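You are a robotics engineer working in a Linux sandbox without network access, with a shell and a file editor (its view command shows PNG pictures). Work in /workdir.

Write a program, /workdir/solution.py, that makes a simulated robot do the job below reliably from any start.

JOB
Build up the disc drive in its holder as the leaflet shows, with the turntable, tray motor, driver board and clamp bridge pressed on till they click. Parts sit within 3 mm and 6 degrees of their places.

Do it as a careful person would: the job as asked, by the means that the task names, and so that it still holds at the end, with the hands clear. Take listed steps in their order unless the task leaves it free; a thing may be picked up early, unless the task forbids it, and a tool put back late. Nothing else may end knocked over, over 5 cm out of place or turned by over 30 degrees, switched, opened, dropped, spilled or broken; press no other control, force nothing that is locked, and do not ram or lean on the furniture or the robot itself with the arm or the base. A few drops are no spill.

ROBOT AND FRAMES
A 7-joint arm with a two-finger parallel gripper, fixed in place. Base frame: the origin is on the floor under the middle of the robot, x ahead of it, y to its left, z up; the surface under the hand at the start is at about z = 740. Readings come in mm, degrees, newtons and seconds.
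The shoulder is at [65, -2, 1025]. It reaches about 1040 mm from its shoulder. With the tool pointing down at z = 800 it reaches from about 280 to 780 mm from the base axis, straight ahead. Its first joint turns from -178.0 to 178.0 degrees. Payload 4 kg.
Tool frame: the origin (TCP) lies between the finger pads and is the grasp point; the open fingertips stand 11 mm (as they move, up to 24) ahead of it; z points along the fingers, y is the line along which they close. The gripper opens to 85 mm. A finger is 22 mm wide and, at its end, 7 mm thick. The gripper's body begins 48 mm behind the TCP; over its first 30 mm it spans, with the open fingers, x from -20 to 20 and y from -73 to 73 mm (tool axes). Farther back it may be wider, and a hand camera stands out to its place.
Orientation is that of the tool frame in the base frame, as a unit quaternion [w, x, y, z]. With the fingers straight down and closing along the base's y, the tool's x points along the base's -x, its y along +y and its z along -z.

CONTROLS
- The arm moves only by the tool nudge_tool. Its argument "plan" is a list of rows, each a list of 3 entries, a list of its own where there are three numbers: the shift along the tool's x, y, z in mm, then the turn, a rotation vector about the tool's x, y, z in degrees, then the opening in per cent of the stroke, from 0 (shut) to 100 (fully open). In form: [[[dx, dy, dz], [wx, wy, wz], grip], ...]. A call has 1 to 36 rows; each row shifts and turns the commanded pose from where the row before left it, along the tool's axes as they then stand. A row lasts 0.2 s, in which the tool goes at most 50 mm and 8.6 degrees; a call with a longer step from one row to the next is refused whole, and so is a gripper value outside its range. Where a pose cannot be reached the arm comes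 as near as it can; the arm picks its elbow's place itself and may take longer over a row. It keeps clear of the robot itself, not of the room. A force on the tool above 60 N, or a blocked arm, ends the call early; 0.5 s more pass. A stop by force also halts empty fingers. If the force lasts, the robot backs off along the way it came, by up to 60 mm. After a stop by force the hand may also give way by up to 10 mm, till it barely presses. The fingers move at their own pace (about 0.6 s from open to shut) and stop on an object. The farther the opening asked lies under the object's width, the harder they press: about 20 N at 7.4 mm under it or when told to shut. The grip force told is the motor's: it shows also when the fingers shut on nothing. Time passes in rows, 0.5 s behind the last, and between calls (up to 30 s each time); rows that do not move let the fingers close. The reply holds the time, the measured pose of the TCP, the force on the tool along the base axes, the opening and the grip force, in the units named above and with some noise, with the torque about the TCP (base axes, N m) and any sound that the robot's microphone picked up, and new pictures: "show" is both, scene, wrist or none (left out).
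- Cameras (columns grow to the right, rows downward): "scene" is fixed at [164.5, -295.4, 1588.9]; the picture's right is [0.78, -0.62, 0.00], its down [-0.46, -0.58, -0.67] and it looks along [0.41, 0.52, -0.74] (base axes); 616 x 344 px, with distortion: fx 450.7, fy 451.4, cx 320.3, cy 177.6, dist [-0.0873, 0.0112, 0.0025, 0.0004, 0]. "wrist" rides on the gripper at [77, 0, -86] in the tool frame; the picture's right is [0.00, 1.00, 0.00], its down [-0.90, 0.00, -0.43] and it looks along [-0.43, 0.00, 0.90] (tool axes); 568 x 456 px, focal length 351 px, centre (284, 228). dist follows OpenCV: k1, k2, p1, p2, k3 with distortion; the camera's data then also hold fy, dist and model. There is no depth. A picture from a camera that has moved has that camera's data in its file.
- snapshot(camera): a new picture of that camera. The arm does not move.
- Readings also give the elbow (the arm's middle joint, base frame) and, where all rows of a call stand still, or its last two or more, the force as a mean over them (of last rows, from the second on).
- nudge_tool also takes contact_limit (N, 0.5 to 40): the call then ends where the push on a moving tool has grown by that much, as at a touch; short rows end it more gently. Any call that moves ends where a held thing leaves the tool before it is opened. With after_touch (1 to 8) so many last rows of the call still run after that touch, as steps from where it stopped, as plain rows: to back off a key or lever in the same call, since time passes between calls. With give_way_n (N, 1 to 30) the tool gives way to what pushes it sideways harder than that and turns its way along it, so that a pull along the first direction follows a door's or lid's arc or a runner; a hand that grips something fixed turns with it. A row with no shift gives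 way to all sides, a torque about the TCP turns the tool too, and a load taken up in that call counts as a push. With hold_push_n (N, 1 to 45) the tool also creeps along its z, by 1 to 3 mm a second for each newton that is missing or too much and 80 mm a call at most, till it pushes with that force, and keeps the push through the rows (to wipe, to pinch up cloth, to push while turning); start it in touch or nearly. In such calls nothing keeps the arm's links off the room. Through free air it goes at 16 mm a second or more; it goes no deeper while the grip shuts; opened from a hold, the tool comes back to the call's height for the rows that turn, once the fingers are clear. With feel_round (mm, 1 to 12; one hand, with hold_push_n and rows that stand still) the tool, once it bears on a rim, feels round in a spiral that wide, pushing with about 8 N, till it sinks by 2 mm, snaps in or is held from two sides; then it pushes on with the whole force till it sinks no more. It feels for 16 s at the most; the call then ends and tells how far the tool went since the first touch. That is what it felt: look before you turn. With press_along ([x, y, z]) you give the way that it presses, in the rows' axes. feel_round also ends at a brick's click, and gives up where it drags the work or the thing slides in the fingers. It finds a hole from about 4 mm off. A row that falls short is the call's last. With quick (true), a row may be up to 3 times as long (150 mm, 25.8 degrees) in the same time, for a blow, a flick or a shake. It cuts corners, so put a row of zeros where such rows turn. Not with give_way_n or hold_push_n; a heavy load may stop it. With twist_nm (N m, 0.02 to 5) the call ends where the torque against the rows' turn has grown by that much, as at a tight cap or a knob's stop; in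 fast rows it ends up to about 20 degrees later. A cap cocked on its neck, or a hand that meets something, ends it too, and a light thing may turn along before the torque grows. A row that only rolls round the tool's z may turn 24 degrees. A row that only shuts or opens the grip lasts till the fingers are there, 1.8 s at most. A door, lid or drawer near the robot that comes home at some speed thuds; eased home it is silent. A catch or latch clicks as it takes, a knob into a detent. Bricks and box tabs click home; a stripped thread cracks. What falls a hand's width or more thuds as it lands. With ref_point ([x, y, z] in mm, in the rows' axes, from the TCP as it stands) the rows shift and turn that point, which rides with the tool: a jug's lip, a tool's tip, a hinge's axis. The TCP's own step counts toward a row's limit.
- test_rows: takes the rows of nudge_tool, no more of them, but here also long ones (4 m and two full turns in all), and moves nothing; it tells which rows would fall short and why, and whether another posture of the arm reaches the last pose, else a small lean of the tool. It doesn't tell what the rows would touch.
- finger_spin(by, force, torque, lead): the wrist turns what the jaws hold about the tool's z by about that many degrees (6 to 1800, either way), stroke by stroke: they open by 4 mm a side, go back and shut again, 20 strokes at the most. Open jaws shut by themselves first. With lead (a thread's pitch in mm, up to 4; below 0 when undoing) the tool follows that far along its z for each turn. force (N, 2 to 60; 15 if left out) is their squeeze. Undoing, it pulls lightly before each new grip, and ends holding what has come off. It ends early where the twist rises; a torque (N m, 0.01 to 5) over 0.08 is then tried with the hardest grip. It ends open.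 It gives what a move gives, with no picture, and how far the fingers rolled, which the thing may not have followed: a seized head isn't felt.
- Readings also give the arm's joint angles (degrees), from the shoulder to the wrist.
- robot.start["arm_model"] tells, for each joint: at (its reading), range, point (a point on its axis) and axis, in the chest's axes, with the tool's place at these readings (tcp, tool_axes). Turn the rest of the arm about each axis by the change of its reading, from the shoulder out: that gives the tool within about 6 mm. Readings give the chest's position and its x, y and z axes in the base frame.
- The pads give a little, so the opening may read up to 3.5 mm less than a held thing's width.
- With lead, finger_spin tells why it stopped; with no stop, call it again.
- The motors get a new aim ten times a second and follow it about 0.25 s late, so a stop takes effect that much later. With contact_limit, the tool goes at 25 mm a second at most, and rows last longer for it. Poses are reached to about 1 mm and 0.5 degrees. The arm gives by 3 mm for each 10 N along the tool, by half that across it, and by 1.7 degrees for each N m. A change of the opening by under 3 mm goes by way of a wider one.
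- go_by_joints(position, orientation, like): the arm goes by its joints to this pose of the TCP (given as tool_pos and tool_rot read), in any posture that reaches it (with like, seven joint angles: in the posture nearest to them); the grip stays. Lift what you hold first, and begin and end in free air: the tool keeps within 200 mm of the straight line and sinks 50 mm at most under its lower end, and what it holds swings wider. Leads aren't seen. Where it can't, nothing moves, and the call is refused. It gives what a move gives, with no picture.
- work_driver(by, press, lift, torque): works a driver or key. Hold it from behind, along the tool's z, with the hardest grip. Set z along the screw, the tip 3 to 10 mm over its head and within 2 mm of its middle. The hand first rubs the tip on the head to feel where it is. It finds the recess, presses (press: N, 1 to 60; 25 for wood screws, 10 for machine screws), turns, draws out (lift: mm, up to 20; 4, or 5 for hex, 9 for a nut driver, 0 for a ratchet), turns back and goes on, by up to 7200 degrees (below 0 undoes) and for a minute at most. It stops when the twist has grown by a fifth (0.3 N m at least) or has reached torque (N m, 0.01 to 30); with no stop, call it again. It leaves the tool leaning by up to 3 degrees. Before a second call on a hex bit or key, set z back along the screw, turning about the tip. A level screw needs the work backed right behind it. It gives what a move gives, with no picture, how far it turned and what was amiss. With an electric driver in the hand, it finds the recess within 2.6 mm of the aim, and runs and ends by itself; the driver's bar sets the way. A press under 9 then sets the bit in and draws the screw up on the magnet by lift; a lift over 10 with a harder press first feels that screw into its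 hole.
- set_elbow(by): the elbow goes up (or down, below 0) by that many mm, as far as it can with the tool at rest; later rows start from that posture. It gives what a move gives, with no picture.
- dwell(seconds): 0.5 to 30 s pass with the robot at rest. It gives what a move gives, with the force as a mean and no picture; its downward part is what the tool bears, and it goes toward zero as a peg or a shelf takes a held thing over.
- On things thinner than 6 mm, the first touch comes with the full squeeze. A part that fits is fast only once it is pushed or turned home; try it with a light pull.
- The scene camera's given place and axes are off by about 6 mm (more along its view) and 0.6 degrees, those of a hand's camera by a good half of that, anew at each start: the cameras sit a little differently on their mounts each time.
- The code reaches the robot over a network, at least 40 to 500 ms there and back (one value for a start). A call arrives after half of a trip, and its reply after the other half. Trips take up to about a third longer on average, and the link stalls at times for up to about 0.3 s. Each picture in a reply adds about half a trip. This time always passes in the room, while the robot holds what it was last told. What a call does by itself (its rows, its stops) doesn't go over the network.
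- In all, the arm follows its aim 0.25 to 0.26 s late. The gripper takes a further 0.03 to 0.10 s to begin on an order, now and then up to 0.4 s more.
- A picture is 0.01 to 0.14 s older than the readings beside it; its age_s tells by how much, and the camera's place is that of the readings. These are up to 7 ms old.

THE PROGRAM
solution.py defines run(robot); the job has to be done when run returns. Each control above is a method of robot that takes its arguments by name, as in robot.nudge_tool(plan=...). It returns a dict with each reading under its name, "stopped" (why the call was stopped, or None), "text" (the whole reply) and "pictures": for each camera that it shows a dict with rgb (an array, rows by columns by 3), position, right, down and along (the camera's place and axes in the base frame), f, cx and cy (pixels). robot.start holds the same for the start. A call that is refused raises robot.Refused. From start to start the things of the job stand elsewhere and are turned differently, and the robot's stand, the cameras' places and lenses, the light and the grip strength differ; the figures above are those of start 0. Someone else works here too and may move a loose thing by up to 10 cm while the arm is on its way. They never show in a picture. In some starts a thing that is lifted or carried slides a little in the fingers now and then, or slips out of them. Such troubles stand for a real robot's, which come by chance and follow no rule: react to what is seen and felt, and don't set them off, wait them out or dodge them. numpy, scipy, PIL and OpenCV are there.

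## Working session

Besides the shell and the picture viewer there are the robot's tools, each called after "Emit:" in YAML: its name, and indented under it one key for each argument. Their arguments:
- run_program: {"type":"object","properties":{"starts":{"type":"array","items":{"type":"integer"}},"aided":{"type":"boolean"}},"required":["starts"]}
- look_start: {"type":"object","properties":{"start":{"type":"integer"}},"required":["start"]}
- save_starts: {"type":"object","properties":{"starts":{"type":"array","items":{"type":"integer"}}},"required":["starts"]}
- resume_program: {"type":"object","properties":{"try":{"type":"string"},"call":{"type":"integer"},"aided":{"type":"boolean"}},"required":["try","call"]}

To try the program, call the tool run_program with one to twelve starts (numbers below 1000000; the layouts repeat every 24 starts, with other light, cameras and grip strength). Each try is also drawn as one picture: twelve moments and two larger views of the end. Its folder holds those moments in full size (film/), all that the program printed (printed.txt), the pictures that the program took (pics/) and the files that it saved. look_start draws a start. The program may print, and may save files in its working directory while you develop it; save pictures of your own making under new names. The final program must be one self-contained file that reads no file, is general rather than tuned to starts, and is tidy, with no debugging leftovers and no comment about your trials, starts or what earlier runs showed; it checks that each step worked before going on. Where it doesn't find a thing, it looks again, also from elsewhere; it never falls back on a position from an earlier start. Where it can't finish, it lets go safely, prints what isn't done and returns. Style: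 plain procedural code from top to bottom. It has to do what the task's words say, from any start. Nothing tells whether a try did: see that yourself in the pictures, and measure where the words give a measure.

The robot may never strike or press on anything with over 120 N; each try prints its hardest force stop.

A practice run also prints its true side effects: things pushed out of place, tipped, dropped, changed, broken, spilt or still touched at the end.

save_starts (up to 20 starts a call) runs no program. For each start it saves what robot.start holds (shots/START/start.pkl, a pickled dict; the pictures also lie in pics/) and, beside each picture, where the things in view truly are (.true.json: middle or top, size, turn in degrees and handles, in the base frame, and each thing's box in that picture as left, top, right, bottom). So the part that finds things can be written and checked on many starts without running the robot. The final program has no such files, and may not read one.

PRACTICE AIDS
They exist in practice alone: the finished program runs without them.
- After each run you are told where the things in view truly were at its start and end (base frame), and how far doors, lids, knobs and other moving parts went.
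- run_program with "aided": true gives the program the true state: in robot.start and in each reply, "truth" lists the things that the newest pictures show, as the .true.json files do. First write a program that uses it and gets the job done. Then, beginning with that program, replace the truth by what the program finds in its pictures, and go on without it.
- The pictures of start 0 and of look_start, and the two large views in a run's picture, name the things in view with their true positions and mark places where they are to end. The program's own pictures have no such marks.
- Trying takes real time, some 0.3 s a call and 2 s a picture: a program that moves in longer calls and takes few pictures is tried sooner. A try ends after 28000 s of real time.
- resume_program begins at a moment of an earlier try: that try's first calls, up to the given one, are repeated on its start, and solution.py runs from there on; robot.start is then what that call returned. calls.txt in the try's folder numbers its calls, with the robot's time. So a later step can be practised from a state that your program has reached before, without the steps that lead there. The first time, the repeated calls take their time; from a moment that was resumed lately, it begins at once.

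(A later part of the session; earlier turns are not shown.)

```bash
cd /workdir && cat src/7_look.py src/4_find.py
```

```text
# ---------------------------------------------------------------- looking round

FRAME_VIEWS = ((0, 25, 230), (0, 0, 200), (-90, 0, 200), (-90, 30, 200), (90, 30, 200), (90, 0, 200))
CLOSE_VIEWS = ((-25, -55), (45, 0), (-25, 55))
LEVELS, CLOSE_LEVELS = (0, 8, 18), (0, 8, 19, 31, 46)
ON_DECK = (ROD, SLED, TURNTABLE)
SURE, LIKELY, POSSIBLE = 0.38, 0.25, 0.1


def survey_poses(shift):
    """Poses from which the hand camera sees the whole table, row by row."""
    points = [(x - shift, y - shift, state.table_z) for row, x in enumerate((400, 530, 660, 780))
              for y in (-180, -25, 130, 285, 440)[::(-1) ** row]]
    return [T for T in (camera_over(np.array(point), 320) for point in points) if T is not None]


def survey(shift):
    views = []
    for T in survey_poses(shift):
        straighten_arm()
        views.append(view_from(T))
    return views


def measure_frame(views):
    """Finds the frame, looks at it from all sides, and fits both it and the camera's mount."""
    frame = find_fixture(FRAME, views, TABLE_LOW, TABLE_HIGH)
    if frame.score < 0.01:
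        return None
    middle = frame.T[:3, 3]
    poses = [camera_at(middle, height, heading(middle - SHOULDER) + psi, pitch) for psi, pitch, height in FRAME_VIEWS]
    close = [view_from(T) for T in poses if reachable(T)]
    straighten_arm()
    points = apply(frame.T, FRAME.model.points)
    views = close + [view for view in views if is_clear(view, project(view, points)).mean() > 0.5]
    slack = (20, 20, 20, 0.02, 0.02, 20)
    T = fit(FRAME.model, frame.T, views, (24, 16, 10, 4, 3), slack, calibrate=True)
    frame.T = fit(FRAME.model, right_way_round(FRAME, T, close), views, (10, 4, 3, 3, 2, 2), slack, calibrate=True)
    if abs(frame.T[2, 3] - state.table_z - 8) < 1.5:
        frame.T[2, 3], slack = state.table_z + 8, (20, 20, 0.001, 0.001, 0.001, 20)
    frame.T = fit(FRAME.model, frame.T, views, (2, 2, 1.5, 1.5), slack, calibrate=True)
    support = np.mean([edge_support(FRAME.model, frame.T, view)[0] for view in close])
    return frame if support > 0.55 else None


def find_walls():
    """The cells of the height map that lie beyond the table, as far as it was seen: there may be a wall."""
    grid = make_grid(TABLE_LOW - 100, TABLE_HIGH + 150, 4.0)
    bare = np.uint8(colour_on_grid(state.survey, 'table', grid, state.table_z) > 0.5)
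    bare = cv2.morphologyEx(bare, cv2.MORPH_OPEN, np.ones((4, 4)))
    corners = np.vstack([grid.xy[bare > 0], [(0, -500), (0, 500)]]) - state.ground.low
    room = cv2.fillConvexPoly(np.zeros(state.ground.heights.shape, np.uint8), cv2.convexHull(np.int32(corners)), 1)
    return cv2.dilate(room, np.ones((41, 41))) == 0


def find_free_spot():
    """A point of the bare table within easy reach, with as much room round it as there is."""
    grid = make_grid(TABLE_LOW, TABLE_HIGH, 4.0)
    bare = np.uint8(colour_on_grid(state.survey, 'table', grid, state.table_z) > 0.5)
    room = grid.cell * cv2.distanceTransform(np.pad(bare, 1), cv2.DIST_L2, 5)[1:-1, 1:-1]
    off_best_reach = np.maximum(abs(norm(grid.xy - SHOULDER[:2], axis=2) - 430) - 50, 0)
    merit = np.minimum(room, 90) - 0.5 * off_best_reach - 0.02 * abs(grid.xy[..., 1] - state.frame.T[1, 3])
    return np.r_[grid.xy[np.unravel_index(merit.argmax(), merit.shape)], state.table_z]


def forget(thing):
    """Blanks a thing out of the survey."""
    for view in state.survey:
        blank_out(view, thing)


def map_ground():
    """Makes the height map from the survey: walls, leaflet, boards, and the frame with what is built in."""
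    ground = state.ground = bare_ground()
    state.leaflet = find_leaflet(state.survey, TABLE_LOW, TABLE_HIGH + 70)
    ground.heights = ground.heights + np.float32(1000) * find_walls()
    for leaflet in state.leaflet:
        add_to_ground(leaflet)
        forget(leaflet)
    ground.tall = cv2.dilate(ground.heights, np.ones((21, 21)))
    state.boards = []
    for thing in (GREY_BOARD, DARK_BOARD):
        board = find_fixture(thing, state.survey, TABLE_LOW, TABLE_HIGH, [state.frame] + state.boards)
        if board.score > 0.15:
            state.boards.append(board)
    for thing in [state.frame] + state.boards + state.placed:
        add_to_ground(thing)
    state.covers = [state.frame] + [board for board in state.boards if board.kind is GREY_BOARD] + state.placed
    state.free_spot = find_free_spot()


def map_table():
    """Finds the frame and all that stands round it."""
    state.ground = bare_ground()
    move_by_joints(survey_poses(0)[0])
    for shift in (0, 40):
        state.mount, state.hand_margin = np.eye(4), 12
        state.survey = survey(shift)
        state.table_shade = table_shade(state.survey)
        state.frame = measure_frame(state.survey)
        if state.frame:
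            state.table_z, state.hand_margin = state.frame.T[2, 3] - 8, 4
            return map_ground()
    raise Trouble('the drive frame was not found')


def seat_of(step):
    return shifted(state.frame.T @ step.seat, state.deck_shift * (step.kind in ON_DECK))


def fit_near(thing, T, views):
    """The pose that the views give for a part that is within a few mm of T and about level."""
    covers = [other for other in state.covers if not (other.kind is thing and is_near(other.T, T, 3, 3))]
    T = best_shift(thing, T, views, (3.5, 3.5, 2), covers)[1]
    return fit(thing.model, T, views, (3, 2, 2, 1.5), (2, 2, 2, 1, 1, 2), covers=covers)


def measure_deck(views):
    """The deck has some play on its posts. Finds how far it stands off its seat."""
    seat = next(part.T for part in state.placed if part.kind is DECK)
    state.deck_shift = np.clip((fit_near(DECK, seat, views) - seat)[:3, 3], -1.2, 1.2) * [1, 1, 0]
    say('deck', state.deck_shift)


def loose_parts(thing, views, low, high, levels, count):
    """Possible parts of one kind, the best first; not those built in. If in doubt, also ones that have fallen over."""
    taken = [middle_of(part) for part in state.placed]
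    found = find_parts(thing, views, low, high, levels, count * 3 if thing is ROD else count, taken)
    if state.mishaps or not found or found[0].score < SURE:
        for other in FALLEN:
            found += find_parts(other, views, low, high, levels, count, taken) if other.name == thing.name else []
    return sorted(found, key=lambda part: -part.score)


def views_round(point, height):
    """Three views of a point from close by."""
    poses = [camera_over(point, height, aside) for aside in CLOSE_VIEWS]
    return [view_from(T) for T in poses if T is not None]


def refined(part, views):
    """A part that has been found, fitted as well as the views allow."""
    part = part if part.score > CONVINCING else polish(part, views)
    part.T, part.views = not_sunk(part.kind, part.T), views
    return part


def look_closely(thing, point):
    """Looks for a part at and round a point from close by; gives the likeliest with its views, or None."""
    for _ in range(3):
        views = views_round(point, 230 if thing.step >= 2 else 200)
        for view, other in product(views, state.leaflet + [part for part in state.placed if part.kind is thing]):
            blank_out(view, other)
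        found = loose_parts(thing, views, point[:2] - 130, point[:2] + 130, CLOSE_LEVELS, 3) if views else []
        part = max(found, key=lambda part: part.score + 0.1 * (norm(middle_of(part) - point) < 20), default=None)
        if part is None or part.score < POSSIBLE:
            return None
        if norm((middle_of(part) - point)[:2]) < 40:
            return refined(part, views)
        point = middle_of(part)
    return None


def view_frame():
    middle = state.frame.T[:3, 3]
    return views_round(middle + 20 * unit(middle * [1, 1, 0]), 250)


def look_in_frame(thing):
    """Looks for a part that has fallen into the frame, by what has changed there since the step began."""
    views, middle, changes = view_frame(), state.frame.T[:2, 3], []
    for view, before in zip(views, state.frame_views):
        maps = dict.fromkeys(COLOURS, change_map(view, before, 10 if thing is ROD else 50))
        changes.append(Record(**{**vars(view), 'maps': maps, 'shows_change': True}))
    found = loose_parts(thing, changes, middle - 120, middle + 120, CLOSE_LEVELS, 3)
    if not found or found[0].score < POSSIBLE:
        return None
    part = refined(found[0], changes)
    part.views = views
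    return part


def locate(thing, hint):
    """Finds a loose part: at the hint, by the survey, or on the boards; surveys anew if it is not there."""
    seen = [look_closely(thing, hint)] if hint is not None else []

    def best_score():
        return max((part.score for part in seen if part), default=0)

    if state.mishaps and state.frame_views and best_score() < SURE:
        seen.append(look_in_frame(thing))
    as_expected = best_score() > LIKELY and seen[0] and norm(middle_of(seen[0]) - hint) < 20
    enough = LIKELY if as_expected and state.mishaps % 4 < 3 else SURE
    for shift in (None, 40, -20)[hint is not None:]:
        if best_score() > enough:
            break
        if shift is not None:
            state.survey = survey(shift)
            map_ground()
        for guess in loose_parts(thing, state.survey, TABLE_LOW, TABLE_HIGH, LEVELS, 4)[:3]:
            if guess.score > POSSIBLE and best_score() < SURE:
                seen.append(look_closely(thing, middle_of(guess)))
        for board in state.boards:
            if best_score() < LIKELY:
                seen.append(look_closely(thing, board.T[:3, 3]))
        enough = SURE if shift is None else LIKELY
    if best_score() < LIKELY:
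        raise Trouble('no %s was found' % thing.name)
    part = max(filter(None, seen), key=lambda part: part.score)
    forget(part)
    return part


# ---------------------------------------------------------------- finding things

# Ranges of warmth, greenness and lightness: logarithms, measured against the table's colour.
COLOURS = {'table': ((-0.07, 0.08), (-0.03, 0.03), (-0.9, 0.35)),
           'black': ((0.24, 0.40), (-0.08, -0.01), (-4.0, -0.25)),
           'grey': ((0.31, 0.35), (-0.04, -0.01), (-0.3, 0.45)),
           'metal': ((0.24, 0.33), (-0.07, -0.035), (-0.2, 1.2)),
           'white': ((0.38, 0.44), (-0.06, -0.01), (0.1, 1.2)),
           'olive': ((0.46, 0.58), (-0.02, 0.05), (-0.8, 1.2)),
           'orange': ((1.0, 1.3), (-0.2, 0.08), (-1.5, 0.7)),
           'yellow': ((0.8, 1.3), (0.1, 0.35), (-1.2, 0.8)),
           'green': ((0.2, 0.5), (0.15, 1.2), (-1.9, 0.2)),
           'blue': ((-0.9, -0.3), (-0.12, 0.1), (-1.6, 0.6)),
           'glint': ((0.08, 0.38), (-0.07, 0.0), (-0.8, 1.2))}
COLOUR_SLACK = (0.03, 0.02, 0.15)
TABLE_LOW, TABLE_HIGH = np.array([270.0, -360.0]), np.array([980.0, 660.0])
CONVINCING = 0.65
TILT_RINGS = ((0, 1), (25, 6), (50, 8), (90, 12), (135, 8), (180, 1))


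def shades(rgb):
    red, green, blue = np.moveaxis(np.log(rgb + 2), -1, 0)
    return np.stack([red - blue, green - (red + blue) / 2, (red + green + blue) / 3], -1)


def toned_down(values):
    """Shades with very strong warm or cool colours brought back to a common strength."""
    excess = values[..., :1] - np.clip(values[..., :1], -0.9, 1.3)
    return values - excess * np.float32([1, 0, 0]) - abs(excess) * np.float32([0, 0.37, -0.33])


def table_shade(views):
    """The table's colour: the commonest one among the cooler half of all pixels."""
    values = np.vstack([shades(image_of(view)[view.clear > 0][::20]) for view in views])
    values = values[values[:, 0] < np.median(values[:, 0])]
    counts, bounds = np.histogram(values[:, 0], np.arange(-1, 1, 0.02))
    return np.median(values[abs(values[:, 0] - bounds[counts.argmax()] - 0.01) < 0.04], 0)


def colour_likeness(image, colour):
    """How well each pixel has this colour, from 0 to 1.

    A glint must also stand out from what is round it; glare may hide any of the light colours.
    """
    values = toned_down(shades(image) - state.table_shade)
    table = (abs(values[..., 0]) < 0.06) & (values[..., 2] > -0.8)
    if table.mean() > 0.03:
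        values[..., 2] -= np.median(values[table, 2])
    excess = (values - np.clip(values, *np.float32(COLOURS[colour]).T)) / np.float32(COLOUR_SLACK)
    match = np.exp(-np.square(excess).sum(2))
    if colour == 'glint':
        round_about = shades(np.float32(cv2.medianBlur(np.uint8(image), 19)))
        warmer, _, lighter = np.moveaxis(shades(image) - round_about, -1, 0)
        grain = cv2.GaussianBlur(abs(lighter - cv2.GaussianBlur(lighter, (0, 0), 1.5)), (0, 0), 1.2)
        match *= np.clip(4 * abs(warmer) + 4 * np.maximum(lighter, 0) + 12 * grain - 0.2, 0, 1)
    elif colour in ('metal', 'olive', 'white'):
        match[image.max(2) > 243] = 0.6
    return match


@lru_cache(16)
def colour_map(view, colour):
    """The likeness to a colour where the view is clear. It is kept with the view, in a byte for each pixel."""
    if colour not in view.maps:
        view.maps[colour] = np.uint8(255.9 * colour_likeness(image_of(view), colour))
    return view.maps[colour] * view.clear / np.float32(255)


def change_map(view, before, size):
    """How much each pixel differs from an earlier view from nearly the same place, from 0 to 255.

    What is much wider than `size` pixels is taken for a shadow.
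    """
    uv = np.stack(np.meshgrid(*map(np.arange, view.clear.shape[::-1])), -1)
    uv = project(before, on_level(view, uv, state.table_z + 20))
    new, old = (shades(cv2.GaussianBlur(image, (0, 0), 0.8) + 8)
                for image in (image_of(view), sample(image_of(before), uv)))
    new -= cv2.medianBlur(np.uint8(np.clip(128 + 200 * (new - old), 0, 255)), 2 * size + 1) / 200 - 0.64
    excess = (new - np.clip(new, cv2.erode(old, None), cv2.dilate(old, None))) / (0.06, 0.04, 0.08)
    return np.uint8(255.9 * (1 - np.exp(-np.square(excess).sum(2))) * is_clear(before, uv))


def make_grid(low, high, cell):
    xy = np.stack(np.meshgrid(*(np.float32(np.arange(low[k], high[k], cell)) for k in (0, 1))), -1)
    return Record(low=np.float64(xy[0, 0]), cell=cell, xy=xy)


def onto_grid(view, image, grid, z):
    """What a picture shows on a level grid at height z."""
    M = inv(camera_pose(view))[:3] @ [[grid.cell, 0, grid.low[0]], [0, grid.cell, grid.low[1]], [0, 0, z], [0, 0, 1]]
    K = np.array([[view.focal, 0, view.centre[0]], [0, view.focal, view.centre[1]], [0, 0, 1]])
    return cv2.warpPerspective(image, K @ M, grid.xy.shape[1::-1], flags=cv2.INTER_LINEAR | cv2.WARP_INVERSE_MAP)


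def colour_on_grid(views, colour, grid, z):
    """The mean of the views' colour maps on a level grid."""
    seen = sum(onto_grid(view, np.float32(view.clear), grid, z) for view in views)
    return sum(onto_grid(view, colour_map(view, colour), grid, z) for view in views) / (seen + 0.2)


def from_above(model, T, grid):
    """The height of a model over each cell of a grid (-inf where it is not), and the shape on top there."""
    heights, shapes = np.full(grid.xy.shape[:2], -np.inf, np.float32), np.full(grid.xy.shape[:2], -1, np.int8)
< truncated lines 317-364 >
...(model, T, grid)
    colours = np.array(model.colours + [None])[shapes]
    weights = {c: (colours == c) / np.sqrt((colours == c).sum()) for c in set(colours.flat) - {None}}
    weights[thing.colour] *= 2
    total = sum(w.sum() for w in weights.values())
    ring = (cv2.dilate(np.uint8(shapes >= 0), np.ones((2 * border + 1,) * 2)) > 0) & (shapes < 0)
    ring = ring / ring.sum()
    if thing is ROD:
        past_ends = (abs(grid.xy[..., 0]) < 2) & (abs(grid.xy[..., 1]) > 33)
        ring += 0.7 * past_ends / past_ends.sum()
    weights[thing.colour] -= weights[thing.colour].sum() * ring
    mark = np.median(heights[colours == thing.colour])
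    return {c: np.float32(w / total) for c, w in weights.items()}, mark - corners[:, 2].min(), -corners[:, 2].min()


def in_frame(xy):
    """Which points of the table lie within the drive frame."""
    return (abs((xy - state.frame.T[:2, 3]) @ state.frame.T[:2, :2]) < (64, 86)).all(-1)


def candidates(thing, views, low, high, levels, count):
    """The likeliest places of a thing by its colours, as poses of its middle.

    The deck's edges look much like rods, so in the frame only a change can show one.
    """
    grid = make_grid(low, high, 1.4 if thing is ROD else max(thing.step, 2.0))
    weights, mark, middle = templates(thing, grid.cell)
    size = len(weights[thing.colour])
    turn = 360 if len(thing.turns) == 1 else 180 if len(thing.turns) == 2 or thing is ROD else 1
    best, where = np.zeros(grid.xy.shape[:2], np.float32), np.zeros(grid.xy.shape[:2] + (2,))
    floor = on_grid(state.ground, state.ground.least, grid.xy)
    for level in levels:
        maps = {c: colour_on_grid(views, c, grid, state.table_z + level + mark) for c in weights}
        for yaw in np.arange(0, turn, 6 if thing is ROD else 10):
            M = cv2.getRotationMatrix2D((size // 2, size // 2), -yaw, 1)
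            score = sum(cv2.filter2D(maps[c], -1, cv2.warpAffine(w, M, (size, size)), borderType=cv2.BORDER_CONSTANT)
                        for c, w in weights.items())
            score *= floor < state.table_z + level + 4
            where[score > best] = level, yaw
            best = np.maximum(best, score)
    best[on_grid(state.ground, state.ground.tall, grid.xy) > state.table_z + 25] = 0
    if thing is ROD and not views[0].shows_change:
        best[in_frame(grid.xy)] = 0
    found = []
    while len(found) < count and best.max() > 0.04:
        at = np.unravel_index(best.argmax(), best.shape)
        found.append(pose((*grid.xy[at], state.table_z + where[at][0] + middle), rot(z=where[at][1])))
        best[norm(grid.xy - grid.xy[at], axis=2) < np.clip(0.3 * size * grid.cell, 12, 20 if thing.holds else 60)] = 0
    return found


def attitudes(thing, T):
    """Ways a part may lie, as turns (base axes) from the level pose T."""
    if thing is ROD:
        return [rot(z=yaw) @ rot(*tilt * np.cross(UP, T[:3, 2])) for yaw in (-3, 0, 3) for tilt in (0, -11, 11)]
    rings = TILT_RINGS[:4] if thing.reversible else TILT_RINGS if thing.turns is ROUND else ((0, 1), (13, 6))
    tilts = [rot(*rot(z=360 * k / n) @ [tilt, 0, 0]) for tilt, n in rings for k in range(n)]
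    return [R @ rot(z=yaw) for R in tilts for yaw in ((0, 180) if len(thing.turns) == 1 else (0,))]


def showing(views, point, count=4):
    """The nearest views that show a point."""
    views = [view for view in views if is_clear(view, project(view, point))]
    return sorted(views, key=lambda view: norm(view.given[:3, 3] - point))[:count]


def colour_samples(thing, T, view, covers=()):
    """Pixels by the colour that they should have; under None, those round the thing."""
    corners = project(view, apply(T, thing.model.corners))
    middle, size, turn = cv2.minAreaRect(np.float32(np.clip(corners, -200, 800)))
    spread = np.mgrid[-0.5:0.5:26j, -0.5:0.5:26j].reshape(2, -1).T * np.add(size, 8)
    uv, shapes = shapes_at(thing.model, T, view, middle + spread @ rot(z=turn)[:2, :2].T, covers)
    colours = np.array([c or 'any' for c in thing.model.colours] + [None])[shapes]
    return {c: uv[colours == c] for c in set(colours) - {'any'}}


def rod_likeness(T, view):
    """How much a view shows a thin, sparkling bar here that stands out from both its sides and has free ends."""
    middle = apply(T, ROD.model.middle)
    side = unit(np.cross(T[:3, 2], camera_pose(view)[:3, 3] - middle))
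    along, across = np.meshgrid(np.arange(-40, 41.0), np.arange(-5.25, 5.3, 0.75))
    uv = project(view, middle + along[..., None] * T[:3, 2] + across[..., None] * side)
    strip = shades(sample(image_of(view), uv)) * [10, 10, 5]
    clear = is_clear(view, uv).all(0)
    on_rod = clear & (abs(along[0]) < 28)
    if on_rod.sum() < 20:
        return 0.0
    bar, (low, high) = strip[5:10, on_rod], np.sort(strip[[2, -3]][:, on_rod], 0)
    ridge = np.minimum(norm(bar - np.clip(bar, low, high), axis=2).max(0), 0.85)
    ridge /= 1 + np.square((high - low) / 3).sum(1)
    apart = np.minimum(norm(strip - strip[0], axis=2), norm(strip - strip[-1], axis=2))
    goes_on = np.clip(apart[2:-2].max(0) - 0.3, 0, 1) * clear
    ends = sorted(np.median(goes_on[sign * along[0] > 32]) for sign in SIDES)
    sparkle = np.median(abs(np.diff(bar[..., 2], 2)).max(0))
    darker = np.median(low[:, 2] - bar[..., 2].min(0))
    return (ridge.mean() * (1 - 0.8 * ends[0]) * (1 - 0.4 * ends[1])
            * np.clip(sparkle / 0.25, 0.3, 1) * np.clip(2.5 - darker, 0, 1))


def gleam(T, views):
    """How much more it glints on a rod in this pose than beside it and past its ends."""
    total = 0.0
    for view in views:
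        side = unit(np.cross(T[:3, 2], camera_pose(view)[:3, 3] - T[:3, 3]))
        along, across = np.meshgrid(np.arange(-7.5, 68), [-4, -3, -1.2, 0, 1.2, 3, 4])
        uv = project(view, T[:3, 3] + along[..., None] * T[:3, 2] + across[..., None] * side)
        glint = sample(colour_map(view, 'glint'), uv)
        ridge = (glint[2:5].mean(0) - glint[[0, 1, 5, 6]].mean(0)) * is_clear(view, uv[3])
        total += ridge[8:-8].sum() - ridge[:8].sum() - ridge[-8:].sum()
    return total / 60 / max(len(views), 1)


def fit_rod(T, views, freedom):
    """Moves a rod to where it gleams most; freedom: rows of a shift and a turn (base axes) that it may make."""
    best = gleam(T, views)
    for size in (4, 2, 2, 1, 1, 0.5, 0.5, 0.25):
        for change in size * np.vstack([freedom, np.negative(freedom)]):
            other = shifted(turned(ROD, T, rot(*change[3:])), change[:3])
            if gleam(other, views) > best:
                T, best = other, gleam(other, views)
    return T


def colour_match(thing, T, view, covers):
    """How well the pixels on a thing have its colours, and those round it have not."""
    match = {c: sample(colour_map(view, c or thing.colour), uv[None]).mean()
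             for c, uv in colour_samples(thing, T, view, covers).items()}
    spill = match.pop(None, 0)
    return np.sqrt(match[thing.colour] * np.mean(list(match.values()))) * (1 - spill) if thing.colour in match else 0.0


def agreement(thing, T, views, covers=()):
    """How well a thing in this pose explains the views' edges and colours, from 0 to 1."""
    scores, counts = [0], [10]
    for view in views:
        support, count = edge_support(thing.model, T, view, covers)
        if count and thing is ROD:
            shine = max(gleam(T, [view]), 0)
            scores.append(shine if view.shows_change else rod_likeness(T, view) * np.sqrt(shine))
        elif count:
            scores.append(support * colour_match(thing, T, view, covers))
        counts += [count] * bool(count)
    return float(np.average(scores, weights=counts))


def best_shift(thing, T, views, radius, covers=(), loose=False):
    """Shifts a pose by up to `radius` (along x, y, z) to where edges and colours agree most; gives score and pose."""
    shifts = np.mgrid[-1:1:15j, -1:1:15j, -1:1:9j].reshape(3, -1).T * radius
    middle = apply(T, thing.model.middle)
    total = 0.1 - 1e-4 * np.square(shifts).sum(1)
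    for view in views:
        offsets = np.round(project(view, middle + shifts) - project(view, middle)).astype(int)
        reach = min(abs(offsets).max(), 40)
        scores = shift_scores(view, *visible_edges(thing.model, T, view, covers)[1:], reach)
        groups = [(c or thing.colour, uv[::1 + len(uv) // 120], 0.4 if c == thing.colour else 0.15 if c else -0.4)
                  for c, uv in colour_samples(thing, T, view, covers).items()]
        if thing is ROD:
            past_ends = np.outer(np.r_[-14:-3, 64:75], UP)
            groups.append(('glint', project(view, apply(T, past_ends)), -0.3))
        for colour, uv, weight in groups:
            scores += shifted_sums(colour_map(view, colour), uv, np.full(len(uv), weight / len(uv)), reach)
        total += scores[tuple(np.clip(offsets, -reach, reach).T[::-1] + reach)]
    if loose:
        total *= resting(thing, T, shifts)
    return total.max(), shifted(T, shifts[total.argmax()])


def middle_of(part):
    return apply(part.T, part.kind.model.middle)


def turned(thing, T, R):
    """A pose turned by R (base axes) about the thing's middle."""
    middle = apply(T, thing.model.middle)
    return pose(middle, R) @ shifted(T, -middle)


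def levelled(thing, T):
    """The pose without tilt, on the ground that lies under the thing's middle."""
    axis = T[:3, 2] if thing is ROD else T[:3, :3] @ thing.lying[2]
    T = turned(thing, T, rot(*turn_onto(axis, axis * [1, 1, 0] if thing is ROD else UP)))
    floor = on_grid(state.ground, state.ground.least, apply(T, thing.model.middle))
    return shifted(T, UP * (floor - apply(T, thing.model.points)[:, 2].min()))


def not_sunk(thing, T):
    """The pose raised as far as the thing would reach into the ground."""
    points = apply(T, thing.model.points)
    return shifted(T, UP * np.clip((on_grid(state.ground, state.ground.least, points) - points[:, 2]).max(), 0, 1.5))


def fit_loose(thing, T, views, level=False):
    """A loose part fitted to the edges, free to tilt or kept level."""
    if thing is ROD:
        along, side = T[:3, 2], unit(np.cross(UP, T[:3, 2]))
        freedom = [(*side, 0, 0, 0), (0, 0, 0, 0, 0, 2), (*along, 0, 0, 0), (0, 0, 1, 0, 0, 0), (0, 0, 0, *2 * side)]
        T = fit_rod(T, views, freedom[:3] if level else freedom)
    else:
        slack = (3, 3, 0.01, 0.01, 0.01, 15) if level else (3, 3, 3, 15, 15, 15)
        reaches = (8, 6, 4, 3, 2, 2, 1.5) if thing.step >= 2 else (4, 3, 2, 2, 1.5)
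        T = fit(thing.model, T, views, reaches, slack, covers=state.covers)
    score = agreement(thing, T, views, state.covers) * resting(thing, T)[0]
    return Record(kind=thing, T=T, score=score * (1.2 if level else 1))


def best_of(thing, guesses, views, radius, count):
    """Fits the most promising guesses at a loose part, and the best one once more as lying level."""
    ranked = [best_shift(thing, T, views, (radius,) * 3, state.covers, True) for T in guesses]
    ranked.sort(key=lambda guess: -guess[0])
    best = max((fit_loose(thing, T, views) for _, T in ranked[:count]), key=lambda part: part.score)
    T = best_shift(thing, levelled(thing, best.T), views, (4, 4, 0), state.covers)[1]
    return max(best, fit_loose(thing, T, views, level=True), key=lambda part: part.score)


def polish(part, views):
    """Tries other attitudes, and then poses round the best one, until none explains the views better."""
    thing = part.kind
    angle = 150 / norm(np.ptp(thing.model.corners, axis=0)) + 4
    level = levelled(thing, part.T)
    guesses = [turned(thing, level, R) for R in attitudes(thing, level)]
    for first in (True, False, False, False):
        other = best_of(thing, guesses, views, 7 if first else 4, 18)
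        if other.score > part.score + 0.005:
            part = other
        elif not first:
            break
        guesses = [turned(thing, part.T, rot(*a * axis)) for a in (angle, -angle) for axis in np.eye(3)]
    return part


def find_parts(thing, views, low, high, levels, count, taken):
    """Possible parts of one kind within a rectangle and away from the points taken, the best first."""
    found = []
    for place in candidates(thing, views, low, high, levels, count):
        T = place @ pose(R=thing.lying) @ pose(-thing.model.middle)
        near = showing(views, place[:3, 3])
        turns = attitudes(thing, T)
        for tried in ([R for R in turns if R[2, 2] > 0.999], turns):
            part = best_of(thing, [turned(thing, T, R) for R in tried], near, 7, 3)
            if all(norm(middle_of(part) - point) > 8 for point in taken):
                if part.score > CONVINCING:
                    return [part]
                taken = [*taken, middle_of(part)] if tried is turns else taken
                found += [part] * (tried is turns)
    return sorted(found, key=lambda part: -part.score)


def right_way_round(thing, T, views):
    """A pose or its half turn, whichever has more of its edges in the views."""
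    def support(T):
        shares, counts = np.transpose([edge_support(thing.model, T, view) for view in views])
        return shares @ counts / (counts.sum() + 1)
    return max(T, T @ pose(R=rot(z=180)), key=support)


def find_fixture(thing, views, low, high, others=()):
    """The best fit of something large that stands level on the table, apart from the others."""
    found = [Record(kind=thing, T=np.eye(4), score=0.0)]
    places = candidates(thing, views, low, high, (0,), 8)
    slack = (30, 30, 0.01, 0.001, 0.001, 10)
    for place in [T for T in places if all(norm(T[:2, 3] - other.T[:2, 3]) > 120 for other in others)][:2]:
        for turn in (0, 180):
            T = place @ pose(R=rot(z=turn)) @ pose(-thing.model.middle)
            near = sorted(views, key=lambda view: -is_clear(view, project(view, apply(T, thing.model.points))).sum())
            T = fit(thing.model, T, near[:4], (24, 14, 7, 7, 5, 4, 3), slack)
            T = fit(thing.model, right_way_round(thing, T, near[:8]), near[:4], (3, 2), slack)
            found.append(Record(kind=thing, T=T, score=agreement(thing, T, near[:4])))
    return max(found, key=lambda fixture: fixture.score)


def find_leaflet(views, low, high):
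    """The leaflet leans back from its foot: the long near side of the largest white patch."""
    grid = make_grid(low, high, 2.0)
    white = np.uint8(colour_on_grid(views, 'white', grid, state.table_z) > 0.35)
    white = cv2.morphologyEx(white, cv2.MORPH_OPEN, np.ones((3, 3)))
    patches = cv2.findContours(white, cv2.RETR_EXTERNAL, cv2.CHAIN_APPROX_SIMPLE)[0]
    if not patches or cv2.contourArea(max(patches, key=cv2.contourArea)) < 1500:
        return []
    hull = cv2.convexHull(max(patches, key=cv2.contourArea))
    corners = grid.low + grid.cell * cv2.approxPolyDP(hull, 3, True)[:, 0]
    a, b = max(zip(corners, np.roll(corners, -1, 0)), key=lambda side: side[0][1] - side[1][1])
    return [Record(kind=LEAFLET, T=pose((*(a + b) / 2, state.table_z), rot(z=heading(b - a)) @ LEAFLET.lying))]
```

```bash
cd /workdir && cat src/2_models.py && cat t64.txt && cat dv.py dbg.py ed.py sm2.sh
```

```text
# ---------------------------------------------------------------- the things of the job
# Each thing's z points up and its y away from the drive's gear end, as it sits in the drive.

SIDES = (-1, 1)


def pin(x, y, radius, z0, z1):
    return [cylinder(x, y, radius, z0, z1 - 2), cylinder(x, y, radius, z1 - 2, z1, top_radius=radius / 2)]


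def frame_shapes():
    """The drive frame in its holder; z = 0 is the frame's floor."""
    shapes = [box(0, 0, 163, 185, -8, -2.9, 'metal'), box(0, 0, 124, 168, -2.9, 0, 'black'),
              box(-47, -58, 7.2, 41.5, 0, 8.1, 'white'), disc(-19.25, -58, 13.2, 2.3)]
    shapes += pin(3, -58, 1.9, 0, 21.1) + pin(30, -58, 2.35, 0, 14.1)
    for a in SIDES:
        shapes += [box(a * 60.6, 0, 2.8, 168, 0, 9, 'black'), box(0, a * 82.6, 124, 2.8, 0, 9, 'black'),
                   box(a * 54, -4, 9.7, 13.9, 0, 38.9, 'black'),
                   box(a * 66.6, 0, 5.6, 24, -2.9, 6.1, 'white'), box(0, a * 88.6, 16, 5.6, -2.9, 6.1, 'white')]
        shapes += pin(a * 54, -4, 2.4, 38.9, 46.9) + pin(a * 38, -20, 2.4, 0, 20.1) + pin(a * 38, 68, 2.4, 0, 20.1)
        for b in SIDES:
            shapes += [box(a * 66.6, b * 77.9, 5.6, 27, -2.9, 6.1, 'white'), disc(a * 75.9, b * 54.4, 4, -2.2),
                       box(a * 54.4, b * 88.6, 16, 5.6, -2.9, 6.1, 'white')]
    return shapes


def deck_shapes():
    shapes = [box(0, 0, 92.2, 104.1, 0, 2, 'metal'), patch(0, 20, 21.8, 41.8, 2),
              cylinder(0, -28, 13, 2, 11, 'olive'), cylinder(0, -28, 1.9, 11, 18)]
    for a in SIDES:
        shapes += [disc(a * 38, b * 44, 3, 2) for b in SIDES]
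        shapes += [box(a * 17, y, 9.9, 7.6, 2, 10.8, 'black') for y in (-8, 48)]
    return shapes


def bridge_shapes():
    shapes = [box(0, 0, 122.3, 34.1, 0, 3, 'metal'), disc(0, 0, 8.5, 3)]
    for a in SIDES:
        shapes += [disc(a * 54, 0, 2.7, 3), patch(a * 32, 0, 17.9, 9.8, 3), box(0, a * 16.3, 92, 1.5, 3, 8.7, 'metal')]
    return shapes


def damper_shapes(colour):
    return [cylinder(0, 0, 7.3, 0, 4.5, colour), cylinder(0, 0, 5.2, 1, 9.9, colour),
            cylinder(0, 0, 7.3, 6.4, 10.9, colour), disc(0, 0, 2.65, 10.9), disc(0, 0, 2.65, 0)]


def kind(name, colour, shapes, step, holds=(), turns=(0,), reversible=False, lying=np.eye(3)):
    """A kind of thing and the colour that marks it. turns: turns about its z that leave it the same;
    reversible: either end may be up; lying: how it usually rests."""
    return Record(name=name, colour=colour, model=make_model(shapes, step), step=step, holds=holds, turns=turns,
                  reversible=reversible, lying=lying)


def hold(at, width, depths, angles, pitch=0, roll=0, asides=(0, 6, -6), flat=False):
    """A way to grip: the point between the pads, the width there, how far the fingertips go past that
    point, the headings of the tool's x in the thing's frame, the tool's pitch and roll to its z, and how
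    far off their middle the pads may grip. At what is flat, the fingertips have to touch the ground."""
    return Record(at=np.array(at, float), width=width, depths=depths, angles=angles, pitch=pitch, roll=roll,
                  asides=asides, flat=flat)


def fallen(thing, lying, colour):
    """The same kind of thing when it has fallen over, and the colour that marks it then."""
    return Record(**{**vars(thing), 'lying': lying, 'colour': colour})


ROUND = tuple(range(0, 360, 10))
ALONG_X, ALONG_Y = (90, 270), (0, 180)

FRAME = kind('drive frame', 'black', frame_shapes(), 3.0)
GREY_BOARD = kind('grey parts board', 'grey', [box(0, 0, 188, 238, -8, 0, 'grey'), cylinder(0, -35, 1.7, 0, 13.5)]
                  + [box(55 + a * 2.6, 85, 2.5, 43, 0, 10.6) for a in SIDES]
                  + [box(x, y, 5.7, 12, 0, 10) for x in (-68.3, -22.3) for y in (68.3, 102.3)], 3.0)
DARK_BOARD = kind('dark parts board', 'black', [box(0, 0, 149, 239, -8, 0, 'black')]
                  + [box(a * 44, 64, 7.8, 37.5, 0, 9.8) for a in SIDES]
                  + [box(a * 26, -50, 7.8, 90, 0, 9.8) for a in SIDES], 4.0)

LEAFLET = kind('leaflet', 'white', [box(0, 156, 440, 316, -2, 3, 'white')], 6.0, lying=rot(x=59))

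DAMPER_HOLDS = [hold((0, 0, 5.45), 14.6, (4, 2.5, 1, -0.5), ROUND),
                hold((0, 0, 5.45), 10.9, (3, 0, -2.8), ROUND, roll=90)]
ORANGE_DAMPER = kind('orange damper', 'orange', damper_shapes('orange'), 1.0, DAMPER_HOLDS, ROUND, True)
BLUE_DAMPER = kind('blue damper', 'blue', damper_shapes('blue'), 1.0, DAMPER_HOLDS, ROUND, True)
DECK = kind('motor deck', 'olive', deck_shapes(), 2.0, [hold((0, -28, 6.5), 26, (3.3, 2.3, 0.5), ALONG_Y),
                                                        hold((0, -8, 6.5), 43.9, (3.3, 2.3, 0.5), ALONG_X)])
ROD_HOLDS = ([hold((0, 0, z), 4, (1.3, 0.5), (0, 180), pitch=90, flat=True) for z in (30, 20, 10)]
             + [hold((0, 0, 30), 4, (1.3,), (0, 20, 30, 150, 160, 180, 200, 210, 330, 340), pitch=90, flat=True),
                hold((0, 0, 30), 60, (1.2,), ROUND, roll=90, asides=(9, -9), flat=True)])
ROD = kind('guide rod', 'glint', [cylinder(0, 0, 2, 0, 60, 'glint')], 1.2, ROD_HOLDS, ROUND, True, rot(x=-90))
SLED = kind('laser sled', 'orange',
            [box(0, 0, 29.4, 21.5, 0, 5.9, 'metal'), box(0, 0, 45.8, 21.6, 5.9, 11.6, 'metal'),
             box(0, -2.5, 17.4, 13.4, 11.6, 14.9, 'black'), patch(0, 8, 40.3, 5.8, 11.6, 'orange'),
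             disc(0, -3.5, 3, 14.9, 'blue')], 1.3,
            [hold((0, 0, 8.7), 21.6, (5, 3), ALONG_Y), hold((0, 0, 8.7), 45.8, (5, 3), ALONG_X)])
TURNTABLE = kind('turntable', 'black',
                 [cylinder(0, 0, 14.6, 0, 7.6, 'black'), disc(0, 0, 11.5, 7.6, 'black'),
                  cylinder(0, 0, 7.5, 7.6, 11.7, 'grey', 5.5)], 1.3,
                 [hold((0, 0, 3.8), 29.2, (2.6, 1.4), ROUND)], ROUND)
LARGE_GEAR = kind('large gear', 'white',
                  [cylinder(0, 0, 20, 0, 7, 'white'), cylinder(0, 0, 6.8, 7, 11.8, 'white'),
                   disc(0, 0, 2.75, 11.8), disc(0, 0, 2.75, 0)], 1.3,
                  [hold((0, 0, 9.4), 13.6, (1.6,), ROUND), hold((0, 0, 3.5), 38, (2.3, 1.2), ROUND)], ROUND)
TRAY_MOTOR = kind('tray motor', 'olive',
                  [cylinder(0, 0, 11.9, 0, 11, 'olive'), cylinder(0, 0, 4.85, 13.3, 19.1, 'yellow')], 1.1,
                  [hold((0, 0, 5.5), 23.8, (2, 0.5), ROUND)], ROUND)
DOUBLE_GEAR = kind('double gear', 'yellow',
                   [cylinder(0, 0, 6.9, 0, 13, 'yellow'), cylinder(0, 0, 18, 13, 19.1, 'yellow'),
                    disc(0, 0, 2.1, 19.1), disc(0, 0, 2.1, 0)], 1.3,
                   [hold((0, 0, 16), 34, (4, 2.5), ROUND)], ROUND)
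DRIVER_BOARD = kind('driver board', 'green',
                    [box(0, 0, 1.6, 36.2, 0, 28, 'green'), box(2.9, 10, 4.2, 12, 20.5, 27.3, 'white'),
                     box(1.9, -7, 2.2, 12, 10.5, 22, 'black')], 1.2,
                    [hold((0, 0, 21), 36, (6, 3), ALONG_Y)]
                    + [hold((0, 0, 23), 36, (3, 1, -1), ALONG_Y, pitch=a * 90, flat=True) for a in SIDES])
BRIDGE = kind('clamp bridge', 'metal', bridge_shapes(), 2.0, [hold((0, 0, 4.3), 34, (5.5, 3.2), ALONG_Y)], (0, 180))
CLAMPER = kind('disc clamper', 'white',
               [cylinder(0, 0, 7.3, 0, 5, 'white'), cylinder(0, 0, 13, 5, 18.1, 'white'),
                cylinder(0, 0, 13, 18.1, 19.1, 'white', 12), disc(0, 0, 8, 19.1, 'metal')], 1.2,
               [hold((0, 0, 12), 26, (5, 3), ROUND)], ROUND)

FALLEN = ([fallen(SLED, rot(x=turn), 'metal') for turn in (90, -90, 180)]
          + [fallen(DRIVER_BOARD, rot(y=turn), 'green') for turn in (90, -90)])


def step(thing, seat, entry, clicks=False):
    """A step of the leaflet: the seat in the frame, and how far over the seat the part first engages."""
    return Record(kind=thing, seat=seat, entry=entry, clicks=clicks)


STEPS = [step(BLUE_DAMPER, pose((-38, 68, 0)), 20), step(BLUE_DAMPER, pose((38, 68, 0)), 20),
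         step(ORANGE_DAMPER, pose((-38, -20, 0)), 20), step(ORANGE_DAMPER, pose((38, -20, 0)), 20),
         step(DECK, pose((0, 24, 11)), 9),
         step(ROD, pose((-17, 14, 19), rot(x=-90)), 5), step(ROD, pose((17, 14, 19), rot(x=-90)), 5),
         step(SLED, pose((0, 44, 15.3)), 6),
         step(TURNTABLE, pose((0, -4, 23)), 6, True),
         step(LARGE_GEAR, pose((30, -58, 0)), 14), step(TRAY_MOTOR, pose((-19.25, -58, 0)), 2.5, True),
         step(DOUBLE_GEAR, pose((3, -58, 0)), 21),
         step(DRIVER_BOARD, pose((-47, -58, 0)), 8, True),
         step(BRIDGE, pose((0, -4, 39)), 8, True),
         step(CLAMPER, pose((0, -4, 37)), 5)]


# ---------------------------------------------------------------- the hand

STROKE = 85.0
PAD_WIDTH, PAD_THICKNESS = 22.0, 6.7
CAMERA_IN_TOOL = pose((76.8, 0, -86), rot(y=-25.5) @ rot(z=90))


def fingertip(gap):
    """How far the fingertips stand ahead of the TCP at this opening."""
    return float(np.interp(gap, [0, 12, 25, 38, 51, 68, 85], [24.1, 24.2, 23.9, 22.8, 20.8, 16.6, 11]))


def finger_shapes(gap, inner_gap=None):
    """Pads and links at an opening; with inner_gap, the pads sweep on to that one."""
    inner_gap = gap if inner_gap is None else inner_gap
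    tip, inner, outer = fingertip(gap), inner_gap / 2, gap / 2 + PAD_THICKNESS
    shapes = []
    for a in SIDES:
        shapes += [box(0, a * (outer + inner) / 2, PAD_WIDTH, outer - inner, tip - 37.5, fingertip(inner_gap)),
                   box(0, a * (outer + 3.5), 16, 7, tip - 37.5, tip - 10),
                   box(0, a * (gap / 2 + 13), 36, 25, tip - 70, tip - 35),
                   box(0, a * (gap / 4 + 36), 26, 28, -70, tip - 46)]
    return shapes


BODY_SHAPES = [box(0, 0, 40, 146, -78, -48), box(12, 0, 126, 100, -200, -78), box(77, 0, 48, 48, -125, -68),
               box(0, 0, 100, 100, -360, -200)]


def surface_points(shapes, step):
    points = []
    for s in shapes:
        last = np.ceil((s.high - s.low) / step).astype(int)
        index = np.array(list(np.ndindex(*last + 1)))
        points.append(s.low + index[((index == 0) | (index == last)).any(1)] / last * (s.high - s.low))
    return np.vstack(points)


@lru_cache(None)
def pad_points(gap, inner_gap):
    return surface_points(finger_shapes(gap, inner_gap)[::4], 2.8)


@lru_cache(None)
def hand_points(gap, inner_gap):
    """Points all over the hand, while the fingers move between two openings."""
    return np.vstack([pad_points(gap, inner_gap), surface_points(finger_shapes(gap), 8),
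                      surface_points(BODY_SHAPES, 20)])


ims=[]
for s,call,V,tr,placed,st in CASES:
    if (s,call) not in ((19,351),(7,353),(19,205),(11,333)): continue
    vars(state).update(st); R=rods_in(list(V.values()),[state.frame]+placed); print([(middle_of(r)-state.frame.T[:3,3]).round(1) for r in R])
    for k in (-90,0,90):
        v=V[k]; p=apply(state.frame.T,(0,0,10)); z=apply(inv(camera_pose(v)),p)[2]; m=rod_signs(v,[state.frame]+placed)
        w=Record(**{**vars(v),'rgb':np.uint8(np.repeat(m[...,None]*127+128,3,2))})
        for u in (v,w): ims.append(label(cv2.resize(show(u,[(ROD.model,R[1].T)] if u is w else (),s=1,at=p,size=180*351/z,gam=0.8 if u is v else 1),(320,320),interpolation=cv2.INTER_AREA),f'{s}'))
cv2.imwrite('v/a.png',np.vstack([np.hstack(ims[j:j+6]) for j in range(0,len(ims),6)])[...,::-1])
"""dev helpers: loads src/*.py into this namespace"""
import glob,pickle,json,time,sys,os
from tl import grid,save
for _f in sorted(glob.glob('/workdir/src/[0-9]*.py')): exec(compile(open(_f).read(),_f,'exec'))
np.set_printoptions(precision=2,suppress=True,linewidth=160)
def reset(h=None):
    state.offset=np.zeros(3); state.mount=np.eye(4) if h is None else pose(h[:3],rot(*h[3:])); state.hand_margin=12; state.leaflet=[]
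def mount6(): return np.r_[state.mount[:3,3],rotvec(state.mount[:3,:3])]
def desc(T): return '(%.2f %.2f %.2f yaw %.1f tilt %.1f)'%(*T[:3,3],heading(T[:3,0]),angle_between(T[:3,2],UP))
def show(view,items=(),s=3,at=None,size=120,gam=0.7,mask=False):
    im=(255*(image_of(view)/255.)**gam).astype(np.uint8)
    if mask: im[view.clear==0,0]=160
    im=cv2.resize(im,None,fx=s,fy=s,interpolation=cv2.INTER_CUBIC)
    for k,(m,T) in enumerate(items):
        for u in visible_edges(m,T,view)[1]: cv2.circle(im,tuple(np.round((u+0.5)*s-0.5).astype(int)),1 if s>2.5 else 0,[(255,0,255),(0,255,0),(255,255,0)][k%3] if len(items)<4 else (255,0,255),-1)
    if at is not None:
        c=(project(view,at)+0.5)*s
        im=cv2.getRectSubPix(im,(int(size*s)//2*2+1,int(size*s)//2*2+1),(float(round(c[0])),float(round(c[1]))))
    return im
SETS=[0,1,2,4,5,8,9,11,12,13,15,16,18]
def data(s): return pickle.load(open(glob.glob(f'/workdir/runs/01[01]_start{s}/log.pkl')[0],'rb'))
KINDS={s.kind.name:s.kind for s in STEPS}
def frame_truth(TR): return np.array([t for t in TR if t['name']=='drive frame'][0]['centre'][:2]+[748.])
def setup(s):
    L,TR=data(s); reset(); state.offset,state.mount,F=pickle.load(open('/workdir/v/cal.pkl','rb'))[s]; state.hand_margin=4
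    return L,TR,F
def V_(r): return make_view(r['cam'],r['finger_gap'])
def label(im,t):
    im=np.ascontiguousarray(im); cv2.putText(im,t,(2,12),0,0.42,(255,255,0),1); return im
def perr(K,A,B):
    d=norm(apply(A,K.model.middle)-apply(B,K.model.middle))
    a=angle_between(A[:3,2],B[:3,2]); a=min(a,180-a) if K.reversible else a
    if K.turns is not ROUND: b=abs(wrap(heading(A[:3,0])-heading(B[:3,0]))); a=max(a,min(b,180-b) if len(K.turns)==2 else b)
    return d,a
def scene(s):
    L,TR,F=setup(s); state.table_z=F[2,3]-8
    V=[V_(r) for r in L[1:13]]; state.table_shade=table_shade(V); state.ground=bare_ground()
    f=f'/workdir/v/fix{s}.pkl'
    if not os.path.exists(f): pickle.dump([find_fixture(K,V,(280,-350),(1000,680),[Record(T=F)]).T for K in(GREY_BOARD,DARK_BOARD)]+[find_leaflet(V,(280,-350),(1050,680))[0].T],open(f,'wb'))
    fx=[Record(kind=K,T=T) for K,T in zip((FRAME,GREY_BOARD,DARK_BOARD,LEAFLET),[F]+pickle.load(open(f,'rb')))]
    state.ground=bare_ground()
    for t in fx: add_to_ground(t)
    state.leaflet=fx[3:]; state.boards=fx[1:3]; state.placed=[]; state.frame=fx[0]; state.covers=fx[:2]; state.fixtures=fx
    return L,TR,F,V
def runlog(r):
    L,S=pickle.load(open(glob.glob(f'/workdir/runs/{r}/log.pkl')[0],'rb'))
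    for e in L:
        if 'cam' in e and isinstance(e['cam']['rgb'],tuple): o,sh=e['cam']['rgb']; e['cam']['rgb']=np.asarray(np.memmap(glob.glob(f'/workdir/runs/{r}/rgb.bin')[0],np.uint8,'r',o,sh))
    state.offset,state.mount,state.table_z,state.table_shade=S['offset'],S['mount'],S['table_z'],S['shade']; state.hand_margin=4
    state.frame=Record(kind=FRAME,T=S['frame']); state.boards=[Record(kind=GREY_BOARD if 'grey' in n else DARK_BOARD,T=T) for n,T in S['boards']]
    state.ground=bare_ground()
    for t in [state.frame]+state.boards: add_to_ground(t)
    state.leaflet=[Record(kind=LEAFLET,T=T) for T in S.get('leaflet',[])]; [add_to_ground(t) for t in state.leaflet]; state.covers=[state.frame]+state.boards[:1]; state.placed=[]; state.deck_shift=np.zeros(3)
    return L


import pickle, time, os, traceback, glob
np.set_printoptions(precision=2, suppress=True, linewidth=200)
LOG = []
OUT = open('say.txt', 'w')
CALLS = [0]
RGB = open('rgb.bin', 'wb')
def _f(v):
    if isinstance(v, (float, np.floating)): return '%.2f' % v
    if isinstance(v, tuple): return '(' + ' '.join(map(_f, v)) + ')'
    return str(v)
def say(*a):
    print('%d:%.0f/%.0f' % (CALLS[0], state.reading['time'], time.process_time()), *map(_f, a), file=OUT, flush=True)
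def keep(tag, **more):
    r = state.reading
    d = {k: v for k, v in r.items() if k != 'pictures'}
    if 'wrist' in (r.get('pictures') or {}):
        d['cam'] = dict(r['pictures']['wrist']); im = np.ascontiguousarray(d['cam']['rgb'], np.uint8); d['cam']['rgb'] = (RGB.tell(), im.shape); RGB.write(im.tobytes()); RGB.flush()
    if LOG and LOG[-1]['time'] == d['time'] and LOG[-1]['tag'] == 'view': LOG.pop()
    d.update(tag=tag, tool=state.tool, call=CALLS[0], **pickle.loads(pickle.dumps(more))); LOG.append(d)
_view_from = view_from
def view_from(T):
    v = _view_from(T); keep('view'); return v
_note = note
_KNOWN = ('time', 'tool_', 'force', 'moment', 'finger_', 'joint', 'elbow', 'chest', 'truth', 'mean force')
def note(reading):
    _note(reading); CALLS[0] += 1
    odd = [l[:90] for l in reading['text'].split('\n') if l and not l.startswith(_KNOWN) and not l.startswith('stops so far') and 'as much as was asked' not in l and not ('out of reach' in l and l.endswith('row 1'))]
    if odd: say('   >>', *odd)
_KINDS = {k.name: k for k in [s.kind for s in STEPS] + [FRAME, GREY_BOARD, DARK_BOARD, LEAFLET]}
class _P(pickle.Pickler):
    def persistent_id(self, o):
        if isinstance(o, Record) and hasattr(o, 'holds'): return ('kind', o.name)
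        if isinstance(o, Record) and hasattr(o, 'focal'):
            return ('view', dict(given=o.given, focal=o.focal, centre=o.centre, clear=np.packbits(o.clear), rgb=o.rgb))
        if o is Record: return ('class', None)
        if o is state.robot or o is state.reading: return ('none', None)
class _U(pickle.Unpickler):
    def persistent_load(self, p):
        if p[0] == 'class': return Record
        if p[0] == 'kind': return _KINDS[p[1]]
        if p[0] == 'view':
            v = Record(**p[1], maps={}, shows_change=False); v.rgb = p[1].get('rgb', p[1].get('image')); v.clear = np.unpackbits(v.clear).reshape(v.rgb.shape[:2]); return v
def checkpoint():
    d = dict(vars(state)); d['ground'] = np.float32(state.ground.heights), np.float32(state.ground.tall); d['calls'] = CALLS[0]
_install = install
def install(step):
    checkpoint(); return _install(step)
_begin = begin
def begin(robot):
    if robot.start['time'] < 1:
        CALLS[0] = -1
        return _begin(robot)
    d = _U(open(open('/workdir/resume.txt').read().strip(), 'rb')).load(); vars(state).update(d)
    state.robot = robot; state.sounds = []; _note(robot.start); CALLS[0] = d['calls']
    state.ground = bare_ground(); state.ground.heights, state.ground.tall = np.float32(d['ground']); add_to_ground(state.frame)
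_ONLY = open('/workdir/only.txt').read().split() if os.path.exists('/workdir/only.txt') else []
_ALL = STEPS
if _ONLY: STEPS = [STEPS[int(i)] for i in _ONLY]
_run = run
def run(robot):
    try:
        _run(robot); view_from(camera_over(state.frame.T[:3, 3], 230))
    except Exception:
        traceback.print_exc(file=OUT); print(traceback.format_exc()[-300:])
    OUT.flush()
    pickle.dump((LOG, dict(mount=state.mount, offset=state.offset, table_z=state.table_z, shade=state.table_shade, frame=state.frame.T, leaflet=[l.T for l in state.leaflet],
                           tall=np.float16(state.ground.tall[::4, ::4]), boards=[(b.kind.name, b.T) for b in state.boards])), open('log.pkl', 'wb'))
_locate = locate
def locate(thing, hint):
    part = _locate(thing, hint)
    keep('found', kind=thing.name, T=part.T)
    same = [t for t in state.reading.get('truth') or [] if t['name'] == thing.name]
    if same:
        t = min(same, key=lambda t: norm(middle_of(part) - t['centre']))
        say('truth', middle_of(part) - t['centre'], 'tilt', t.get('tilt'), 'seen', angle_between(part.T[:3, 2], UP))
    return part
def edit(p,*pairs):
    p='/workdir/'+p; s=open(p).read()
    for a,b in zip(pairs[::2],pairs[1::2]):
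        assert a in s,(p,a[:60])
        s=s.replace(a,b)
    open(p,'w').write(s)
def redef(p,name,text):
    """replaces the top-level def `name` (with decorators kept) by text"""
    import re
    p='/workdir/'+p; s=open(p).read()
    i=s.index('def '+name+'('); m=re.search(r'\n\n\n(?=\S)|\n*\Z',s[i:])
    open(p,'w').write(s[:i]+text.strip('\n')+s[i+m.start():] if text.strip() else s[:i]+s[i+m.end():])
#!/bin/bash
# one line per attempt
for r in "$@"; do for d in runs/${r}*; do echo "== $d"; python - $d/say.txt <<'P'
import sys,re
out=[]; tr=''
num=lambda s:[float(x) for x in re.findall(r'-?\d+\.?\d*',s)]
for l in open(sys.argv[1]):
    l=re.sub(r' +',' ',l.rstrip()); c,rest=l.split(':')[0],l.split(' ',1)[1]
    if rest.startswith('truth'):
        v=num(rest); tr=' TR d%.0f t%.0f/%.0f'%((v[0]**2+v[1]**2+v[2]**2)**.5,v[3],v[4])
    elif ' cost ' in l and ' tilt ' in l:
        m=re.match(r'(\D+) (-?[\d.]+) (\[.*?\]) tilt ([\d.]+) cost (\S+) (\w+) (\S+) (\S+) (\S+) (.*)',rest); p=num(m[3]); q=num(m[10])
        out.append('%s %s s%s (%.0f,%.0f,%.0f) t%.0f%s c%.0f %s l%.0f>%.0f'%(c,m[1].split()[-1],m[2][1:],*p,float(m[4]),tr,float(m[5]),'seat' if m[6]=='True' else 'ASIDE',(q[1]**2+q[2]**2)**.5,(q[5]**2+q[6]**2)**.5)); tr=''
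    elif not out: continue
    elif rest.startswith('down') and 'True' in rest: out[-1]+=' dn%.0f'%num(rest)[2]
    elif rest.startswith('shut') and num(rest)[0]<1: out[-1]+=' EMPTY'
    elif rest.startswith('pushed'): out[-1]+=' p%.0f'%num(rest)[3]
    elif rest.startswith('pressed'): out[-1]+=' P'
    elif rest.startswith('NOTE'): out[-1]+=' '+rest[5:]
    elif rest.startswith('seated'): out[-1]+=' ok?'+rest.split()[1]
    elif 'pop' in rest: out[-1]+=' POP'
    elif re.search('MISHAP|TROUBLE|Error|File ',l) and 'test drop' not in l: out[-1]+=' !'+c+' '+re.sub('MISHAP |the ','',rest)[-42:]
for o in out:
    if re.search(r'!|ASIDE|change|slid|POP| p\d.* p\d| c\d\d| t\d\d| t[7-9]|TR d[3-9]|TR d\d\d',o): print(o)
print('attempts',len(out),l[:50])
P
done; done
```

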